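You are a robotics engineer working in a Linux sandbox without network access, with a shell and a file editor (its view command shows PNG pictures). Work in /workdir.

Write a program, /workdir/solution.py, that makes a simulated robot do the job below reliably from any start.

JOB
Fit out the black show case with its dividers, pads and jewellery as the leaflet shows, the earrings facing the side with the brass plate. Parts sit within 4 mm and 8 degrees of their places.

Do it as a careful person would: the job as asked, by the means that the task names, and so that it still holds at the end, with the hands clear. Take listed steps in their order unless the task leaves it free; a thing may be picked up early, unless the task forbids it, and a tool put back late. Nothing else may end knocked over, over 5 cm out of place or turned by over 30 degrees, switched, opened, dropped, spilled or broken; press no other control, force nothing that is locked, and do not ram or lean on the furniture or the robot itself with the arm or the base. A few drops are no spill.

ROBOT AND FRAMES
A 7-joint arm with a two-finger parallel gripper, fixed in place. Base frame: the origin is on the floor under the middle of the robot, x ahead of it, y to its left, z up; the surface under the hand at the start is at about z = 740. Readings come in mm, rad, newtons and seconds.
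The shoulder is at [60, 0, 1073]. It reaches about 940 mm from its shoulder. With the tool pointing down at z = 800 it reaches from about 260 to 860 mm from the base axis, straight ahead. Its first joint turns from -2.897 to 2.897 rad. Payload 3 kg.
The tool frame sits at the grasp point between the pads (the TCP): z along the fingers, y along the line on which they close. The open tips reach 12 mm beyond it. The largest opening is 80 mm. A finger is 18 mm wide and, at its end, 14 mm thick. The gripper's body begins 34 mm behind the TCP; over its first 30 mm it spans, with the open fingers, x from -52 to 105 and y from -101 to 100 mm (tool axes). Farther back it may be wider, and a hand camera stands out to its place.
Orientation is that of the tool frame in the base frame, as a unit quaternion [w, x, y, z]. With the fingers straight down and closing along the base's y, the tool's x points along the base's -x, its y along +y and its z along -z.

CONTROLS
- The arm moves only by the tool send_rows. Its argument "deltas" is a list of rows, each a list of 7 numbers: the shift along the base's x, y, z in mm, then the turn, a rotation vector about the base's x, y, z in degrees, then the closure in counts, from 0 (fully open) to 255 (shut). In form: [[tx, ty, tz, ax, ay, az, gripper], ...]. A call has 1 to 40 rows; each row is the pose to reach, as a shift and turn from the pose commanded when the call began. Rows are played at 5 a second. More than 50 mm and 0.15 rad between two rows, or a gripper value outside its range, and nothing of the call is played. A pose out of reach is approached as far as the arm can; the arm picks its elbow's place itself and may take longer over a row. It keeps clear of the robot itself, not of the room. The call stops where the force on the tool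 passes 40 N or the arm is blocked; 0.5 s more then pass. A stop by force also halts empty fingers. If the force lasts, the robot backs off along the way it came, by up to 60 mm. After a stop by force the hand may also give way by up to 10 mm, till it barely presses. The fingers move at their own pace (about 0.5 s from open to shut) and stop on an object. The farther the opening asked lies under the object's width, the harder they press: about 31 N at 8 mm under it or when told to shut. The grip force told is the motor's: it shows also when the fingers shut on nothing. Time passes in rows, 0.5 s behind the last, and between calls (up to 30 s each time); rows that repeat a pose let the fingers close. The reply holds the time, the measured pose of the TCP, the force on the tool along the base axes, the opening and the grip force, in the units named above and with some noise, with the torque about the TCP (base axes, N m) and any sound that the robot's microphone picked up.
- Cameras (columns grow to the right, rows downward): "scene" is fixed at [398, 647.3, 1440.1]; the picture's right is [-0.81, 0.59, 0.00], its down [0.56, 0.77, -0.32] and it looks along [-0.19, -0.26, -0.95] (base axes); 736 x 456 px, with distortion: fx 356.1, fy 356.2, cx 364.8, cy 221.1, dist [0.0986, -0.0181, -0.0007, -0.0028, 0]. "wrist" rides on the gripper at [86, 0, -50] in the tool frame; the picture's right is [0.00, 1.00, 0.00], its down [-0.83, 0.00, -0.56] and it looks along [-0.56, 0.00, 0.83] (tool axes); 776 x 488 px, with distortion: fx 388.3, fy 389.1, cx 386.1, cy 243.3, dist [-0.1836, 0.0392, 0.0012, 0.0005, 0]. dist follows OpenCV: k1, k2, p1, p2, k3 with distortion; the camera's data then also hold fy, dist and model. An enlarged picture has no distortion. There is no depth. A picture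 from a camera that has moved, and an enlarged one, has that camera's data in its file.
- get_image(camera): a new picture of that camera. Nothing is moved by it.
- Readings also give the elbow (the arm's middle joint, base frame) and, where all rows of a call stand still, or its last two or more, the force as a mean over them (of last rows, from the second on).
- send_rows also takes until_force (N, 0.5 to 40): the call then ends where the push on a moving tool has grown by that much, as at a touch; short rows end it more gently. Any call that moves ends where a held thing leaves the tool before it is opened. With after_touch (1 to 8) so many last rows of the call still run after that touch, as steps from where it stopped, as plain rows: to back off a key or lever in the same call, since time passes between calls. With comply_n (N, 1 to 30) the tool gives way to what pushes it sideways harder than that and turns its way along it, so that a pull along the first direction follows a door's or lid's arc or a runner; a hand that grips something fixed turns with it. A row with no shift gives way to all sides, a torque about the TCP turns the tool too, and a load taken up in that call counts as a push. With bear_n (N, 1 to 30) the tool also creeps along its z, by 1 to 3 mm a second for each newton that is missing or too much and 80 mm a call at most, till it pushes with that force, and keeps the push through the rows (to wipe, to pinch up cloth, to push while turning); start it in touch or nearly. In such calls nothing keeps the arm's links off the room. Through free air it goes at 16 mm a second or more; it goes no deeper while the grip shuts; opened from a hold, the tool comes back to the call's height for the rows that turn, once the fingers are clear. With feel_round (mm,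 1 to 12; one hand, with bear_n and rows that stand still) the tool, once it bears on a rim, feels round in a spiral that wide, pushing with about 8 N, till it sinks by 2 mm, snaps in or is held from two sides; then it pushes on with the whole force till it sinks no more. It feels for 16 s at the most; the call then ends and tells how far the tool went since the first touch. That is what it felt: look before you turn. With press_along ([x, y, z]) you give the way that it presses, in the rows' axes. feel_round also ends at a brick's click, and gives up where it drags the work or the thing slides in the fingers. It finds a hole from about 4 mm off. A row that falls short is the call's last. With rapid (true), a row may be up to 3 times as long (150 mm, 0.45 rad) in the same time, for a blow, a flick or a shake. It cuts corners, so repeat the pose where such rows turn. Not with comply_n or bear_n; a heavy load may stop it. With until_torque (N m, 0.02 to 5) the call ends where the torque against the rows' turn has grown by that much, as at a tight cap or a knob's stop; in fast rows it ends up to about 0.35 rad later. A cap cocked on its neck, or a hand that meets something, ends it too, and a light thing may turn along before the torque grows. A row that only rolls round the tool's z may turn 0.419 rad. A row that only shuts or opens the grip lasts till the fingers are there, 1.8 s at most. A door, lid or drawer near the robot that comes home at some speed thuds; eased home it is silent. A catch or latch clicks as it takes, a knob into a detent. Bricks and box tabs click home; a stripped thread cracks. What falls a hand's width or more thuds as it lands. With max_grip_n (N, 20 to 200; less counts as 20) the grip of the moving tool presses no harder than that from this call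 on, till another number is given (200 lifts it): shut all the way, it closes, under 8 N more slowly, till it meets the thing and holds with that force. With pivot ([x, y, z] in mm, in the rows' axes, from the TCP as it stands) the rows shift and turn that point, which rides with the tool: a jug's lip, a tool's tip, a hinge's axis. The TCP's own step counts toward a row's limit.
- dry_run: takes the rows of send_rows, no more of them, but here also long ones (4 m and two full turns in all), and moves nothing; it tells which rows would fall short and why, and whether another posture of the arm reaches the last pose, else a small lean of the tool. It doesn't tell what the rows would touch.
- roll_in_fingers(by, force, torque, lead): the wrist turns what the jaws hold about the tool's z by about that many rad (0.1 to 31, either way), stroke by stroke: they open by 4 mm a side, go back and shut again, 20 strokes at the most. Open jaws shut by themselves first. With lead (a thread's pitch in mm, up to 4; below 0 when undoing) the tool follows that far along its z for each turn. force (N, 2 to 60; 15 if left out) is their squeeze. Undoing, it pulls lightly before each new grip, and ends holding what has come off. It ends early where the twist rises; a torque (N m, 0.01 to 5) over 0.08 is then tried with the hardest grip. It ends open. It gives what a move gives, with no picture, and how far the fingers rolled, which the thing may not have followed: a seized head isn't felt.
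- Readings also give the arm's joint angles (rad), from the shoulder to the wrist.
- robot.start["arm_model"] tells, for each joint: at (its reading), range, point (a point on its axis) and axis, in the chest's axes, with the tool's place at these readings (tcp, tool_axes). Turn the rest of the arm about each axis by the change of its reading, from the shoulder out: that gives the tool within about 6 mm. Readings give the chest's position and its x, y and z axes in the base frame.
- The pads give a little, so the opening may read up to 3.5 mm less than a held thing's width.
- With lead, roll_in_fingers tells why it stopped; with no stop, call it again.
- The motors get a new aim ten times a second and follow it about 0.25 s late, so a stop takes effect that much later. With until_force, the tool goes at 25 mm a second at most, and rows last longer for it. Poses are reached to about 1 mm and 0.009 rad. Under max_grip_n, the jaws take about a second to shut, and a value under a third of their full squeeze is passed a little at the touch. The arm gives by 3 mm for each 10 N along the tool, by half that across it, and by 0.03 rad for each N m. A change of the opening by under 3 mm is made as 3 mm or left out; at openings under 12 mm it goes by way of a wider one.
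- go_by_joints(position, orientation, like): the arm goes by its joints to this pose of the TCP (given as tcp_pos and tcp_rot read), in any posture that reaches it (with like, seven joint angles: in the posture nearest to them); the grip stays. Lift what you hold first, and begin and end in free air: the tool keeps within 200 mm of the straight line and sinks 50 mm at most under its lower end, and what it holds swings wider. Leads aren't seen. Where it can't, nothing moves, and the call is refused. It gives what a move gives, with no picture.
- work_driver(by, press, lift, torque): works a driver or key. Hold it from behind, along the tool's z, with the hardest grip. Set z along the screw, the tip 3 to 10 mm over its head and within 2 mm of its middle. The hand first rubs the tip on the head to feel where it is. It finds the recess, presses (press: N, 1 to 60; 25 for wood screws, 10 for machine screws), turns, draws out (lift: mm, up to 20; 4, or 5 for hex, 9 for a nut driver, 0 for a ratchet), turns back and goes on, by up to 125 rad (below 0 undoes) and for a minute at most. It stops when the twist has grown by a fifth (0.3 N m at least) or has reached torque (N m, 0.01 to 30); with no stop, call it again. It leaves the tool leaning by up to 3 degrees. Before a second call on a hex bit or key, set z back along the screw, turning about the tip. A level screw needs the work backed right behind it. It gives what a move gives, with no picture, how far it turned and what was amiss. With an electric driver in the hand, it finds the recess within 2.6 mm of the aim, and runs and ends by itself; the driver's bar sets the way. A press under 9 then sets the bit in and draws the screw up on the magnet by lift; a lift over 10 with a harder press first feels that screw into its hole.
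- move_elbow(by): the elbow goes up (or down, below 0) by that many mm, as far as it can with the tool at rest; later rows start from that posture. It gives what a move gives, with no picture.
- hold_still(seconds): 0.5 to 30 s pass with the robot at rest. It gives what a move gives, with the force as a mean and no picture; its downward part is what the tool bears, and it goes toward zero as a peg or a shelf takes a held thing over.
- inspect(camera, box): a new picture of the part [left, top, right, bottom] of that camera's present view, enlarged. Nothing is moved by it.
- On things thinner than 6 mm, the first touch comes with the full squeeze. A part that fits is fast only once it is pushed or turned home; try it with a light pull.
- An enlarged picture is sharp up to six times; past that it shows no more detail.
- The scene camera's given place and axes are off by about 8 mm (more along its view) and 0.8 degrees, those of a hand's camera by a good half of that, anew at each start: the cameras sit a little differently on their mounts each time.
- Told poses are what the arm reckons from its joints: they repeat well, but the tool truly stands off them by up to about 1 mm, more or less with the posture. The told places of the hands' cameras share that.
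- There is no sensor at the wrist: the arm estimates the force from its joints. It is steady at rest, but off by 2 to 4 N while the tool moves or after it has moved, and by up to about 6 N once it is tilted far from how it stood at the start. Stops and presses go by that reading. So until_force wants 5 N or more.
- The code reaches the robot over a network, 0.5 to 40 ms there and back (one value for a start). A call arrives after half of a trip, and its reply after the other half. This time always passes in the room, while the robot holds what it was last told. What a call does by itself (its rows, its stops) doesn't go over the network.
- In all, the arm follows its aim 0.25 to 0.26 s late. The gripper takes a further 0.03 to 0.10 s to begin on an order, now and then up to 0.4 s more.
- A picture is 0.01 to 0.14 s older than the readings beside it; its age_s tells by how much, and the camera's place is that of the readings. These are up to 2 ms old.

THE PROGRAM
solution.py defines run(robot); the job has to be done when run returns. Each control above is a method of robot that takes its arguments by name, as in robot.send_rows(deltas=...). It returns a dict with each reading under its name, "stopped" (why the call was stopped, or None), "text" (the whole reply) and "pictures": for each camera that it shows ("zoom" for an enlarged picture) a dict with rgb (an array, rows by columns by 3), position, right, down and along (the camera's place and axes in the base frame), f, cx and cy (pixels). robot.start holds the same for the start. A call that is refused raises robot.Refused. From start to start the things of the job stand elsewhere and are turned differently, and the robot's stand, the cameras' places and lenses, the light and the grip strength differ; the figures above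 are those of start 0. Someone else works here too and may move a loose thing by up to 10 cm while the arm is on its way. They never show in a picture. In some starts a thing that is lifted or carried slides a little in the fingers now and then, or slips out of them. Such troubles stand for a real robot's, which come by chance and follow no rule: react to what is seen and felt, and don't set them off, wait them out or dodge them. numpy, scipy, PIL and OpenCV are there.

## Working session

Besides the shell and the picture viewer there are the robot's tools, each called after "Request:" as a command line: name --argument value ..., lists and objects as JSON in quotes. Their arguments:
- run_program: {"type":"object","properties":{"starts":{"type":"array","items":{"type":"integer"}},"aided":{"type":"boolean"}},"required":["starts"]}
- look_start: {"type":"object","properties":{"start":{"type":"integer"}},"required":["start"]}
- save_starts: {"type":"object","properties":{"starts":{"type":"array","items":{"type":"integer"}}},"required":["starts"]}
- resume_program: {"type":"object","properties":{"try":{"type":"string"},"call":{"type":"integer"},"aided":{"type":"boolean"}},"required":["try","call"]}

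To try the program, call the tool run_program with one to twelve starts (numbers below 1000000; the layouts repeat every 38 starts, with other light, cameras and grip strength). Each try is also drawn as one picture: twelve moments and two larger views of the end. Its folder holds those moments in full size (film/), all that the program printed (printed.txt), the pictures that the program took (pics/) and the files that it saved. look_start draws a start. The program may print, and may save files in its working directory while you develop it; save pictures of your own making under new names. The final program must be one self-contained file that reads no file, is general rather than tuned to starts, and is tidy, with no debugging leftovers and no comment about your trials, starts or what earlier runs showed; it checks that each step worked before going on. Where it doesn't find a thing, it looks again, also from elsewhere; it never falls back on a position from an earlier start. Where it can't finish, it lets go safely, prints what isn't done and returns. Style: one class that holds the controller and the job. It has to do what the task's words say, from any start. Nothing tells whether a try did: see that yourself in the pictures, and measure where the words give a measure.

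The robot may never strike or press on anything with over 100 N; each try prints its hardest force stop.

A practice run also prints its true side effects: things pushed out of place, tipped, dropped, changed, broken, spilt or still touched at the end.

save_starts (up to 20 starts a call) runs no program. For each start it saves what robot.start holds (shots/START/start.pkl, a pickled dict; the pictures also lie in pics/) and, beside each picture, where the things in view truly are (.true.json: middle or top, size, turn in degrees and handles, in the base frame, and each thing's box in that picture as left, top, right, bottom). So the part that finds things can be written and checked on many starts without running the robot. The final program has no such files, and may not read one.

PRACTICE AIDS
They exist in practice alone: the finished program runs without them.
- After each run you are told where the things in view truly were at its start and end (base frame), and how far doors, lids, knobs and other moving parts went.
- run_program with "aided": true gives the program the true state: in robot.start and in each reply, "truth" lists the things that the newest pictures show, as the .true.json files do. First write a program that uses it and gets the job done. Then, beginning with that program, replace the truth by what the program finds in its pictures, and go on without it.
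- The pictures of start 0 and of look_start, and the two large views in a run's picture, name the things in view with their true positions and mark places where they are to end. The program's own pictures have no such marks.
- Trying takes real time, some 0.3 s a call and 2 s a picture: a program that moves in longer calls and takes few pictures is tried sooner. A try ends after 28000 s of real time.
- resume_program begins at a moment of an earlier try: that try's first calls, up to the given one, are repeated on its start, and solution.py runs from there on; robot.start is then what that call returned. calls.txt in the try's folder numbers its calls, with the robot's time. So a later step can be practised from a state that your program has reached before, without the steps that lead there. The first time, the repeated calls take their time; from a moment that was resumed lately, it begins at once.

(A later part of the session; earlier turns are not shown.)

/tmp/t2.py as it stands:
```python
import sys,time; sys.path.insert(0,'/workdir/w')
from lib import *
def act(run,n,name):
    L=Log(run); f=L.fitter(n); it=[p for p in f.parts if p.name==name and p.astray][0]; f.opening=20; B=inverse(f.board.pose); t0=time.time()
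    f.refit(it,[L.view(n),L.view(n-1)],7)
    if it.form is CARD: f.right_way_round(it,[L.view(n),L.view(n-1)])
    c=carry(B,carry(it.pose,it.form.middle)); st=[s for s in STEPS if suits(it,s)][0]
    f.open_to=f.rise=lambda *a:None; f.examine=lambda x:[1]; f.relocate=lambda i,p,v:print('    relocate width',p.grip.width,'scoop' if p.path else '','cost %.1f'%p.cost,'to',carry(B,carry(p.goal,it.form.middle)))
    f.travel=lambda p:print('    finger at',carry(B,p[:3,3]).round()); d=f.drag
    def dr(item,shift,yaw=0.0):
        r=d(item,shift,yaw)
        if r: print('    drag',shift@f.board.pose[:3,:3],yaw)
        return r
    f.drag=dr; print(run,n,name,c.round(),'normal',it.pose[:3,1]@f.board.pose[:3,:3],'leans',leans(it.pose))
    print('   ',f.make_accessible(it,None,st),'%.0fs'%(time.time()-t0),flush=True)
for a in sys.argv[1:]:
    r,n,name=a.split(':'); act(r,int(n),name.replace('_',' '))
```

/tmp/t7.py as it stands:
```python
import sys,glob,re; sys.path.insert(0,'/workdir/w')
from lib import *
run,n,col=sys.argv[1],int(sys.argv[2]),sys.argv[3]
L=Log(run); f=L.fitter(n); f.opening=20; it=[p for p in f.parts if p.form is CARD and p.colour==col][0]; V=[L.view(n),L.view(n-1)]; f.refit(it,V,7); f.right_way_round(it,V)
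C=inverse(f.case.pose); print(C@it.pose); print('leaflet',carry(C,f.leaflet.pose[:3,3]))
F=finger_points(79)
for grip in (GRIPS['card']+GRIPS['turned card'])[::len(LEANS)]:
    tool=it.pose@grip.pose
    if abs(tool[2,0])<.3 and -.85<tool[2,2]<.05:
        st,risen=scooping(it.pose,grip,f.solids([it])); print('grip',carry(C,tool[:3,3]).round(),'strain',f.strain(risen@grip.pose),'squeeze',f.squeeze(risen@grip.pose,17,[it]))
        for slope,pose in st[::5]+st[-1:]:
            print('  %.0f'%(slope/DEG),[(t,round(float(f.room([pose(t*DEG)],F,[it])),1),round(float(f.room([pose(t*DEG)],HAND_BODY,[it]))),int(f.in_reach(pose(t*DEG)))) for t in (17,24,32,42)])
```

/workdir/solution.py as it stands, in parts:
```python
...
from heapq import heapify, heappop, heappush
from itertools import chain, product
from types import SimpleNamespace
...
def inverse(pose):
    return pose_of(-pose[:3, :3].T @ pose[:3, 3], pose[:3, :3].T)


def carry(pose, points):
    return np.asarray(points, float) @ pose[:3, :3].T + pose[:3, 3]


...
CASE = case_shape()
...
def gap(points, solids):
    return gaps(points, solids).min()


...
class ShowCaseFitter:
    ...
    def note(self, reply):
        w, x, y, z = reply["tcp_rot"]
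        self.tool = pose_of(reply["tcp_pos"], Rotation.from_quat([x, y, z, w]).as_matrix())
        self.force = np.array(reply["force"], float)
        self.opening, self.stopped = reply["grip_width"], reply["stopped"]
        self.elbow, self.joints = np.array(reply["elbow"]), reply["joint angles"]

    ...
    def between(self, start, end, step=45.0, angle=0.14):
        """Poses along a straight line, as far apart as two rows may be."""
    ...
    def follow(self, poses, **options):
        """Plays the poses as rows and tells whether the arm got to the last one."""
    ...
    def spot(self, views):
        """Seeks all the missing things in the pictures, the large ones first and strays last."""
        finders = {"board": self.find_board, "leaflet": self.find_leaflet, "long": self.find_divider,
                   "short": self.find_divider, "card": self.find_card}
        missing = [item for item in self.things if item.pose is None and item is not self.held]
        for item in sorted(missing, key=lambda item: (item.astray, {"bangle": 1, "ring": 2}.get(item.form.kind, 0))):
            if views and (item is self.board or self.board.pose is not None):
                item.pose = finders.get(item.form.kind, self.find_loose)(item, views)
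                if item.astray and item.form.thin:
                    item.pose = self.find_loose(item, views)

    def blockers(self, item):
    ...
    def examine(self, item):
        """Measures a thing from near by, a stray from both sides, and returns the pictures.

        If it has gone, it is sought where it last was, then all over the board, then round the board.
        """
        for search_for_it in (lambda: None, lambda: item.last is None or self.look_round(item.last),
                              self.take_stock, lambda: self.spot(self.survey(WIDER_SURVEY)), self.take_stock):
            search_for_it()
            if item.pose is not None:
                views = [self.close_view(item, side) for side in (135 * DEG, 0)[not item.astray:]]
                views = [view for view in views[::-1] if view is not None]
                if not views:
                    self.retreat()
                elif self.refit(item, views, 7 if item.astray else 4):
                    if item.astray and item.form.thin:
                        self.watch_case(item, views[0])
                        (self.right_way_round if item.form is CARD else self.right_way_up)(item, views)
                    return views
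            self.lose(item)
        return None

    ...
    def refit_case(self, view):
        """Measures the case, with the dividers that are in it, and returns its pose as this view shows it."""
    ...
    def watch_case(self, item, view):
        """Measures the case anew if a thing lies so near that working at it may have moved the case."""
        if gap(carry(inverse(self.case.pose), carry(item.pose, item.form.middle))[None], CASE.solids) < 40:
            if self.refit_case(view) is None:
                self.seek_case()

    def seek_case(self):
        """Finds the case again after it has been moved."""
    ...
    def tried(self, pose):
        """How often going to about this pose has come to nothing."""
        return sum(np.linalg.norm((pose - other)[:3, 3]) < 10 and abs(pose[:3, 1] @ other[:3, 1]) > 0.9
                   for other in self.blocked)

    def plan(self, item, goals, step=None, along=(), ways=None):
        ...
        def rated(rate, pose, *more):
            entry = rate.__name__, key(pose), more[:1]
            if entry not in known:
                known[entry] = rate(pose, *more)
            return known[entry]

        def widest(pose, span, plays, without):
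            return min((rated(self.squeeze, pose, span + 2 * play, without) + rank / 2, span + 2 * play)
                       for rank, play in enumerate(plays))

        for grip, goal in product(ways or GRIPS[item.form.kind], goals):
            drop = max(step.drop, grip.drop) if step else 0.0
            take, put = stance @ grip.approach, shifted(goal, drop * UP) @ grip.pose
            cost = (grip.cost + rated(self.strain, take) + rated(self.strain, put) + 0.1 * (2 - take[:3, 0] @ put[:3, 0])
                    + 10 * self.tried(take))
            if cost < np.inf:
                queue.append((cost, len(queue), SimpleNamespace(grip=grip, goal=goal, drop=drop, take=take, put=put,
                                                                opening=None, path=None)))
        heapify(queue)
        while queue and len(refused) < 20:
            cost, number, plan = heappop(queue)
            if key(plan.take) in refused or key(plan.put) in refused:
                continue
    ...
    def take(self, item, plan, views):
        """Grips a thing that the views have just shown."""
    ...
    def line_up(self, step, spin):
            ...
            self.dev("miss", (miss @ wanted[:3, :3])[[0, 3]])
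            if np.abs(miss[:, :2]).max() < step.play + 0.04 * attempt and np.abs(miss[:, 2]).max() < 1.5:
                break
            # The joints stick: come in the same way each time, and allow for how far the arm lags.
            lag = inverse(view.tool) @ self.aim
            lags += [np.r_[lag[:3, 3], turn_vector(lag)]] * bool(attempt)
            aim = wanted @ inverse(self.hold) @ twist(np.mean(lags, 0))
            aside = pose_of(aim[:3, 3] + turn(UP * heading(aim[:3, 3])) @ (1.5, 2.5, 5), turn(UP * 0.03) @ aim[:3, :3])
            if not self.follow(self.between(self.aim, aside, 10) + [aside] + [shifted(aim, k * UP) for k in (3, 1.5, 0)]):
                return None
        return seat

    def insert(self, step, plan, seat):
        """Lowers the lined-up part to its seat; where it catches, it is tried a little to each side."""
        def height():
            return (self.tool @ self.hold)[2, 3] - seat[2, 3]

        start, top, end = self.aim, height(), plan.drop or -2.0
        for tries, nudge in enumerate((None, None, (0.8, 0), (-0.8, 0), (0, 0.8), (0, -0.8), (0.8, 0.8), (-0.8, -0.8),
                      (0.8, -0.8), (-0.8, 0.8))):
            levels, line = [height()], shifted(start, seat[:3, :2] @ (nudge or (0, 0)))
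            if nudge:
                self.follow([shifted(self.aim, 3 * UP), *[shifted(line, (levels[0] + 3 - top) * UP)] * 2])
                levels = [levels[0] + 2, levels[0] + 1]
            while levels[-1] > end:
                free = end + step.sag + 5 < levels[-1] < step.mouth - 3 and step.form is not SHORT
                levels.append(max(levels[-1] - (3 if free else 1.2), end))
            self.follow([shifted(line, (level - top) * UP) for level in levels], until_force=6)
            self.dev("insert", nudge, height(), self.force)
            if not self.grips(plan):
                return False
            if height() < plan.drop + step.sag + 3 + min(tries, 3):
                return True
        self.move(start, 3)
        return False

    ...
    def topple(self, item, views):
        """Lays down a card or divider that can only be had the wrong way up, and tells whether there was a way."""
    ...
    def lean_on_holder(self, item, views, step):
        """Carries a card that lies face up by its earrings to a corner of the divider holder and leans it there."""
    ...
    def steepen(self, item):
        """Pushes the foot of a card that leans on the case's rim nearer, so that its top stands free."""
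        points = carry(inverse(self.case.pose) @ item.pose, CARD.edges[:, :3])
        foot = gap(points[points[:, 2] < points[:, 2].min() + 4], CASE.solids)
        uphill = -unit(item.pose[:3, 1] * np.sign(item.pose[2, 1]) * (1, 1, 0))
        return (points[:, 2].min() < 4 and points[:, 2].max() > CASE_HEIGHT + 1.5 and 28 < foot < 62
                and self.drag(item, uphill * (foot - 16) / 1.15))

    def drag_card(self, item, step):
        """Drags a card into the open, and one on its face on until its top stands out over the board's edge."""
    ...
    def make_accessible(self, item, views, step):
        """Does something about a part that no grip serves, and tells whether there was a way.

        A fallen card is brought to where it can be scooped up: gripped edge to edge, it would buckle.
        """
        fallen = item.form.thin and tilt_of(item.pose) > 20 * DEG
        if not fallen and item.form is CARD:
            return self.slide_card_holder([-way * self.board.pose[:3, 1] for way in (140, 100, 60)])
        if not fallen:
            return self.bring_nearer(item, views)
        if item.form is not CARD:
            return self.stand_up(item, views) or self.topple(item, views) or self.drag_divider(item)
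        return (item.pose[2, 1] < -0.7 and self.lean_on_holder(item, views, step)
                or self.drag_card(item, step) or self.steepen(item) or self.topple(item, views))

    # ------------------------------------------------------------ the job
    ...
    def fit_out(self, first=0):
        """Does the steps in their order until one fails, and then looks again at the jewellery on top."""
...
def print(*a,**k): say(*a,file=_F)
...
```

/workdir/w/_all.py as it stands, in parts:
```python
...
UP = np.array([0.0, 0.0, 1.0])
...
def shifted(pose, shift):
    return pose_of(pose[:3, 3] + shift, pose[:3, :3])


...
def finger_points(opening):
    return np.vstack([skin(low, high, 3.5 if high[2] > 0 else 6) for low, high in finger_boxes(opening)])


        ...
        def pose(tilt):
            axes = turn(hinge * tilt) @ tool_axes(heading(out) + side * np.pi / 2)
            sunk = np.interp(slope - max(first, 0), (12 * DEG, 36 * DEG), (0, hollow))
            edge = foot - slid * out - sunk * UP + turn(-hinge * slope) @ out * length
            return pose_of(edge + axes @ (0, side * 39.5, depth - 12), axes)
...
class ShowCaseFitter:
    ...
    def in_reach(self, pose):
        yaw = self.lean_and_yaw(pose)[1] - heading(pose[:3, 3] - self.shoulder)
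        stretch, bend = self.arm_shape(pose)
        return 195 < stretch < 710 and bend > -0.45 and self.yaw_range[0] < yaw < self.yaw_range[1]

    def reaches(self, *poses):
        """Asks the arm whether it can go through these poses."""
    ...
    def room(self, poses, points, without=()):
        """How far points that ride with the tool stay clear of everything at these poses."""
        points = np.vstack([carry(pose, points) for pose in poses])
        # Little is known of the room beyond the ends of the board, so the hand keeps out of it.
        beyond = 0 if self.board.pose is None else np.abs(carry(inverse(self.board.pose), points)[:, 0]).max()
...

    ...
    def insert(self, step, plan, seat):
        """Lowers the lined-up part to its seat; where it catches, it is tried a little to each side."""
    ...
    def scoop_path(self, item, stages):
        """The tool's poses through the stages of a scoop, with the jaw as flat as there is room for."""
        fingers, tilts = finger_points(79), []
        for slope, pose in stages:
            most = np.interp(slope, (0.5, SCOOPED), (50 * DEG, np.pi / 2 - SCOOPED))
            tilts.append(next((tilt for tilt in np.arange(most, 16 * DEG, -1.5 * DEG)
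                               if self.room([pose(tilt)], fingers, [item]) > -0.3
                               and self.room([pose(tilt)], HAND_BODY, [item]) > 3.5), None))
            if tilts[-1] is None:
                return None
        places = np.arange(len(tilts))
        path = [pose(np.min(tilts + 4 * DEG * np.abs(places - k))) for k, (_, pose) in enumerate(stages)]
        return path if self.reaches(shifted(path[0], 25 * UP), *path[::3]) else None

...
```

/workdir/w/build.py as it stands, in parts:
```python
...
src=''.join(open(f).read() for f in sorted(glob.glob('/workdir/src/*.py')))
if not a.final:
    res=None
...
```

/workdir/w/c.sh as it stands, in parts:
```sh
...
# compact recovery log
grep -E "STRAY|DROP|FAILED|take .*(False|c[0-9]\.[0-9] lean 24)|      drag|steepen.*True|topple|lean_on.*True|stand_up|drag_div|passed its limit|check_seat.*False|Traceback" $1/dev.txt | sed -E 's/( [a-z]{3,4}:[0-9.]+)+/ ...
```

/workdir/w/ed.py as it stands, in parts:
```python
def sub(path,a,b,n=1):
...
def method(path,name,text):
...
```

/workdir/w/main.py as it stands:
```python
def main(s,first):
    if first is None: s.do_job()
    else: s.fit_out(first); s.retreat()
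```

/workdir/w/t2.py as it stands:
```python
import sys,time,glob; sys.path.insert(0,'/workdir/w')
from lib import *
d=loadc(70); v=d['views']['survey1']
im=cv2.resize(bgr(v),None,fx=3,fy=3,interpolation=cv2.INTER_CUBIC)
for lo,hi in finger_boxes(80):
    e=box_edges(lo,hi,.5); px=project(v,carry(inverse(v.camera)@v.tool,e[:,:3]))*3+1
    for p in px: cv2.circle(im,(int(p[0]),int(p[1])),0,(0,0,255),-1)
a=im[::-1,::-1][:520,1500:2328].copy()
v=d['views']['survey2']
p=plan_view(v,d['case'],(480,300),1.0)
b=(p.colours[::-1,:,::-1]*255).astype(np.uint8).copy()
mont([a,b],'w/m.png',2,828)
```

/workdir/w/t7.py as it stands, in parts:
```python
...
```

```bash
cd /workdir; python - <<'E'
import sys; sys.path.insert(0,'w')
from ed import *
sub('e','''                               if self.room([pose(tilt)], fingers, [item]) > -0.3
''','''                               if self.in_reach(pose(tilt)) and self.room([pose(tilt)], fingers, [item]) > -0.3
''')
sub('e','''        return path if self.reaches(shifted(path[0], 25 * UP), *path[::3]) else None''','''        return path if self.reaches(shifted(path[0], 35 * UP), *path[::3]) else None''')
sub('e','''        fingers, tilts = finger_points(79), []
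''','''        fingers, tilts = finger_points(79), []
''')
E
OMP_NUM_THREADS=1 python /tmp/t2.py 041_start251:6:black_card 2>&1 | tail -5
python w/build.py --resume 022_start251 13 --main w/main_e11.py --loud "take topple lean_on_holder drag_towards steepen put_in check_seat drag_divider stand_up bring_nearer push_upright"
```

```text
041_start251 6 black card [84. 94. 39.] normal [ 0.   -0.55  0.84] leans True
    relocate width 2 scoop cost 3.5 to [-260.    -81.18   39.76]
    True 6s
resume 022_start251 call 389
```

Request:
resume_program --try "022_start251" --call 389 --aided true

```text
start 251: the program ran to its end; ended at 2253 s after 878 calls; force stops 0; side effects: none; picture: runs/042_start251/film.png
truly, at the start (base frame, mm): black show case middle [527.0, 406.0, 764.0], turned -45.0 degrees; long divider middle [429.0, 306.0, 765.0], turned -45.0 degrees; short divider middle [404.0, 282.0, 765.0], turned -45.0 degrees; short divider middle [379.0, 257.0, 765.0], turned -45.0 degrees; cream slotted pad middle [445.0, 596.0, 758.0], turned -41.0 degrees; pink earring card middle [818.0, 180.0, 785.0], turned -45.0 degrees; cream slotted pad middle [340.0, 656.0, 758.0], turned -45.0 degrees; black earring card middle [698.0, 300.0, 785.0], turned -45.0 degrees; cream slotted pad middle [346.0, 480.0, 758.0], turned 135.0 degrees; teal earring card middle [758.0, 240.0, 785.0], turned -45.0 degrees; blue finger pad middle [283.0, 560.0, 770.0], turned -73.0 degrees; gold band ring middle [225.0, 452.0, 753.0], turned 173.0 degrees; narrow gold bangle middle [145.0, 547.0, 755.0], turned -171.0 degrees; blue finger pad middle [623.0, 218.0, 770.0], turned -45.0 degrees; silver band ring middle [736.0, 168.0, 753.0], turned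 96.0 degrees; narrow silver bangle middle [509.0, 87.0, 754.0], turned -101.0 degrees
truly, at the end (base frame, mm): black show case middle [528.0, 407.0, 764.0], turned -46.0 degrees; long divider middle [529.0, 407.0, 766.0], turned -46.0 degrees; short divider middle [556.0, 379.0, 766.0], turned -135.0 degrees; short divider middle [500.0, 436.0, 766.0], turned -136.0 degrees; cream slotted pad middle [556.0, 435.0, 764.0], turned -45.0 degrees; pink earring card middle [499.0, 490.0, 794.0], turned -46.0 degrees; cream slotted pad middle [613.0, 378.0, 764.0], turned 134.0 degrees; black earring card middle [553.0, 434.0, 794.0], turned -45.0 degrees; cream slotted pad middle [501.0, 492.0, 764.0], turned 134.0 degrees; teal earring card middle [609.0, 377.0, 794.0], turned -46.0 degrees; blue finger pad middle [443.0, 436.0, 776.0], turned -45.0 degrees; gold band ring middle [444.0, 435.0, 764.0], turned 157.0 degrees; narrow gold bangle middle [499.0, 379.0, 778.0], turned 159.0 degrees; blue finger pad middle [556.0, 322.0, 776.0], turned -46.0 degrees; silver band ring middle [556.0, 323.0, 764.0], turned 95.0 degrees; narrow silver bangle middle [499.0, 378.0, 766.0], turned -88.0 degrees
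True
True
True
seated 16 real 2039
```

```bash
cd /workdir; sed -i 's/STRAY|DROP|FAILED|/STRAY|DROP|FAILED|RESULT|/' w/c.sh; bash w/c.sh runs/042_start251 3000
```

```text
 S black t90 [82 39 29] T z777 t90| drag [9 -33 0] lag[1 1 -1]| S black t90 [85 21 29] T z777 t90| drag [-30 -17 0 ] lag[1 -0 -0]| S black t90 [64 21 29] T z777 t90| drag [30 -17 0] lag[0 -0 -0 ]| S black t90 [86 21 29] T z777 t90| drag [-35 0 -0] lag[1 -1 -0]| S black t90 [64 21 29] T z777 t90| drag [30 17 -0 ] lag[-0 0 -0]| S black t90 [93 39 29] T z777 t90| drag [34 -60 0] lag[0 -0 -1]| S black t90 [93 26 29] T z777 t90| drag [-24 -24 0] lag[1 -0 -0]| S black t90 [79 21 29] T z777 t90| drag [-30 17 -0] lag[-0 -1 -0]| S black t90 [64 35 28] T z777 t90| take black c3 -> False open 22 v43| topple black -> True v43| S black t90 [12 37 26] T z777 t90| take black c6 -> True open 0 v51| topple black -> True v51| S black t90 [287 -64 4] T z752 t90| drag [-0 -70 0] lag[-0 -0 -0]| S black t90 [288 -140 4] T z752 t90| drag [-7 -78 0] lag[0 -0 -0]| S black t90 [282 -226 4] T z752 t90| take black c2 -> True open 0 v64|RESULT True| S teal t104 [285 11 10] T z757 t104| drag [-0 -70 0] lag[-0 -0 -2]| S teal t90 [292 -55 4] T z752 t90| drag [-0 -70 0] lag[1 0 -0]| S teal t90 [295 -133 4] T z752 t90| drag [-0 -70 0] lag[0 -0 -1]| S teal t90 [296 -208 4] T z752 t90| drag [34 -10 0] lag[-0 -0 -0]| S teal t90 [331 -218 4] T z752 t90| take teal c2 -> True open 0 v90|RESULT True| S pink t6 [367 7 36] T z785 t6| S pink t53 [-92 5 30] T z778 t54| take pink c9 -> True open 1 v106|RESULT True|
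```

```bash
cd /workdir; grep -n -E "drag_towards black" runs/042_start251/dev.txt | cut -c1-90 | head -4; sed -i "s/for grip in (GRIPS\['card'\]+GRIPS\['turned card'\])\[::len(LEANS)\]:/for grip in GRIPS['card'][::len(LEANS)][2:4]:/; s/st\[::5\]+st\[-1:\]/st[:12:2]+st[12::6]/" /tmp/t7.py; n=$(grep -E "drag_towards black" runs/042_start251/dev.txt | sed -n 2p | sed -E 's/.* v([0-9]+)$/\1/'); OMP_NUM_THREADS=1 python /tmp/t7.py 042_start251 $n black | head -40
```

```text
7:   drag_towards black card -2.35 -> True   v6
13:   drag_towards black card -2.35 -> True   v10
19:   drag_towards black card -2.35 -> True   v14
25:   drag_towards black card -2.35 -> True   v18
[[ 1.    0.   -0.01 85.75]
 [-0.01  0.   -1.   52.52]
 [-0.    1.    0.   28.85]
 [ 0.    0.    0.    1.  ]]
leaflet [-17.77 249.92  -8.5 ]
grip [102. -15.  29.] strain 2.5969079513772795 squeeze 0.14524835140099
  0 [(17, 3.7, 11, 1), (24, 4.0, 9, 1), (32, 3.3, 3, 1), (42, 1.9, -5, 0)]
  0 [(17, 4.5, 11, 1), (24, 4.5, 7, 1), (32, 3.3, -1, 1), (42, 1.9, -4, 1)]
  0 [(17, 3.6, 10, 1), (24, 2.9, 6, 1), (32, 2.1, -1, 1), (42, 1.2, -2, 1)]
  1 [(17, 2.5, 9, 1), (24, 1.8, 8, 1), (32, 1.0, 0, 1), (42, 0.1, -3, 1)]
  5 [(17, -0.1, 12, 1), (24, -0.9, 9, 1), (32, -0.4, 4, 1), (42, -0.4, -1, 1)]
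  9 [(17, 2.3, 14, 1), (24, 1.9, 11, 1), (32, 1.6, 8, 1), (42, -0.2, -1, 1)]
  15 [(17, 3.8, 18, 1), (24, 2.4, 11, 1), (32, 1.1, 8, 1), (42, -0.3, 0, 1)]
  39 [(17, 10.1, 23, 1), (24, 8.7, 14, 1), (32, 7.3, 4, 1), (42, 6.4, 0, 1)]
  66 [(17, 26.1, 39, 1), (24, 24.8, 30, 1), (32, 23.6, 20, 1), (42, 22.4, 16, 1)]
grip [ 68. -14.  29.] strain 2.6153880419311553 squeeze 0.14524835140099
  0 [(17, -3.5, 10, 1), (24, -3.8, 9, 1), (32, -5.4, 3, 1), (42, -5.3, -5, 0)]
  0 [(17, -3.6, 10, 1), (24, -4.8, 6, 1), (32, -5.4, -1, 1), (42, -5.3, -5, 0)]
  0 [(17, -1.3, 9, 1), (24, -4.0, 4, 1), (32, -3.6, -1, 1), (42, -5.6, -3, 0)]
  1 [(17, -0.5, 9, 1), (24, -3.1, 6, 1), (32, -3.6, 0, 1), (42, -5.0, -4, 0)]
  5 [(17, -0.4, 12, 1), (24, -1.5, 8, 1), (32, -4.3, 2, 1), (42, -3.9, -2, 0)]
  9 [(17, 2.3, 14, 1), (24, 1.9, 10, 1), (32, -1.9, 6, 1), (42, -2.1, -2, 1)]
  15 [(17, 3.8, 18, 1), (24, 2.4, 9, 1), (32, 1.1, 5, 1), (42, -1.4, -1, 1)]
  39 [(17, 15.1, 23, 1), (24, 13.7, 14, 1), (32, 12.3, 4, 1), (42, 11.0, 0, 1)]
  66 [(17, 28.1, 39, 1), (24, 26.8, 30, 1), (32, 25.6, 20, 1), (42, 24.4, 11, 1)]
```

```bash
cd /workdir; python - <<'E'
import sys; sys.path.insert(0,'w')
from ed import *
sub('e','[item]) > -0.3','[item]) > -0.8')
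method('d','watch_case','''
    def at_case(self, item):
        """Whether a thing lies on the case or close beside it."""
        return gap(carry(inverse(self.case.pose) @ item.pose, [item.form.middle]), CASE.solids) < 35
''')
sub('d','''                    if item.astray and item.form.thin:
                        self.watch_case(item, views[0])
''','''                    if item.astray and self.at_case(item) and self.refit_case(views[0]) is None:
                        self.seek_case()
                    if item.astray and item.form.thin:
''')
sub('e','''        return (item.pose[2, 1] < -0.7 and self.lean_on_holder(item, views, step)
                or self.drag_card(item, step) or self.steepen(item) or self.topple(item, views))
''','''        if item.pose[2, 1] < -0.7 and self.lean_on_holder(item, views, step):
            return True
        if self.at_case(item):
            return self.topple(item, views) or self.drag_card(item, step) or self.steepen(item)
        return self.drag_card(item, step) or self.topple(item, views)
''')
sub('e','''        for tries, nudge in enumerate((None, None, (0.8, 0), (-0.8, 0), (0, 0.8), (0, -0.8), (0.8, 0.8), (-0.8, -0.8),
                      (0.8, -0.8), (-0.8, 0.8))):
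''','''        nudges = (0.8, 0), (-0.8, 0), (0, 0.8), (0, -0.8), (0.8, 0.8), (-0.8, -0.8), (0.8, -0.8), (-0.8, 0.8)
        for tries, nudge in enumerate((None, None, *nudges)):
''')
sub('a','from itertools import chain, product','from itertools import product')
s=open('w/build.py').read()
s=s.replace("if not a.final:","""if a.final:
    import re
    src=re.sub(r'^ *self\\.dev\\(.*\\n','',src,flags=re.M).replace('def fit_out(self, first=0)','def fit_out(self)').replace('STEPS[first:]','STEPS')
else:""")
open('w/build.py','w').write(s)
E
python w/build.py --final; awk 'length>120{print FILENAME": "FNR": "length}' solution.py; python - <<'E'
import ast,collections,re
src=open('/workdir/solution.py').read(); t=ast.parse(src)
names=collections.Counter(re.findall(r'[A-Za-z_]\w*',src))
for n in ast.walk(t):
    if isinstance(n,ast.FunctionDef):
        if names[n.name]<2: print('unused def',n.name)
        body=ast.get_source_segment(src,n); c=collections.Counter(re.findall(r'[A-Za-z_]\w*',body))
        for m in ast.walk(n):
            if isinstance(m,ast.Name) and isinstance(m.ctx,ast.Store) and c[m.id]<2 and m.id!='_': print('unused var',n.name,m.id)
            if isinstance(m,ast.arg) and c[m.arg]<2 and m.arg not in('self','_'): print('unused arg',n.name,m.arg)
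for n in t.body:
    if isinstance(n,ast.Assign):
        for m in ast.walk(n.targets[0]):
            if isinstance(m,ast.Name) and names[m.id]<2: print('unused const',m.id)
for a in set(re.findall(r'self\.(\w+)',src)):
    if names[a]<2: print('attr',a)
print([ (a,len(re.findall(r'self\.%s\b'%a,src))) for a in ('force','joints','elbow','stopped','middle')])
E
grep -n "dev" solution.py; wc solution.py; sed -n '/def slide_card_holder/,/def is_clear/p' solution.py
```

```text
solution.py: 1446: 121
solution.py: 1583: 122
unused def run
unused def __init__
[('force', 1), ('joints', 2), ('elbow', 2), ('stopped', 4), ('middle', 3)]
  2012  13373 105954 solution.py
    def slide_card_holder(self, shifts):
        """Slides the card holder, with its cards, to the first that can be done of these shifts from its home."""
        holder = self.card_holder
        for _ in range(3):
            views = self.examine(holder)
            if views is None:
                return False
            home = holder.pose if self.holder_home is None else alike(CARD_HOLDER, self.holder_home, holder.pose)
            cards = [part for part in self.parts if part.form is CARD and part.seat is None and part.pose is not None]
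            goals = [shifted(home, shift) for shift in shifts]
            plans = (self.plan(holder, [goal], along=cards) for goal in goals if self.is_clear(holder, goal, cards))
            plan = next(filter(None, plans), None)
            if plan is None:
                return False
            if self.take(holder, plan, views):
                self.holder_home, start = home, self.tool
                self.move(plan.put, 8, until_force=12)
                for card in cards:
                    card.pose = self.tool @ inverse(start) @ card.pose
                self.let_go(plan.opening)
                if np.linalg.norm((holder.pose - plan.goal)[:2, 3]) < 8:
                    return self.examine(holder) is not None
        return False

    def is_clear(self, item, pose, along=(), margin=8):
```

```bash
cd /workdir; sed -n '1446p;1583p' solution.py; python - <<'E'
import sys; sys.path.insert(0,'w')
from ed import *
sub('c','''        self.force = np.array(reply["force"], float)\n''','')
sub('e','height(), self.force)','height())')
sub('w/../w/dev.py' if False else 'e','''            cost = (grip.cost + rated(self.strain, take) + rated(self.strain, put) + 0.1 * (2 - take[:3, 0] @ put[:3, 0])
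                    + 10 * self.tried(take))''','''            cost = (grip.cost + rated(self.strain, take) + rated(self.strain, put) + 10 * self.tried(take)
                    + 0.1 * (2 - take[:3, 0] @ put[:3, 0]))''')
sub('e','''            if not self.follow(self.between(self.aim, aside, 10) + [aside] + [shifted(aim, k * UP) for k in (3, 1.5, 0)]):''','''            if not self.follow([*self.between(self.aim, aside, 10), aside,
                                *[shifted(aim, above * UP) for above in (3, 1.5, 0)]]):''')
E
sed -i "/if name=='insert': extra=/d" w/dev.py; python w/build.py --final; awk 'length>120{print FILENAME": "FNR": "length}' solution.py; rm -rf /tmp/src_042; cp -r src /tmp/src_042; df -h /workdir | tail -1; cat w/b.sh; python w/build.py --loud "take put_in topple lean_on_holder drag_towards steepen check_seat drag_divider stand_up bring_nearer push_upright"
```

```text
            cost = (grip.cost + rated(self.strain, take) + rated(self.strain, put) + 0.1 * (2 - take[:3, 0] @ put[:3, 0])
            if not self.follow(self.between(self.aim, aside, 10) + [aside] + [shifted(aim, k * UP) for k in (3, 1.5, 0)]):
/dev/vda        252G  9.7G   72G  12% /
#!/bin/bash
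grep -v -E "^      (held|miss|insert|pad|elbow)|touch F|   travel .*False|line_up.*None|put_in.*True" $1/dev.txt | sed -E 's/( [a-z]{3,4}:[0-9.]+)+//g; s/plan\(c([0-9.]+)[^)]*\)/c\1/; s/ +/ /g' | cut -c1-170
```

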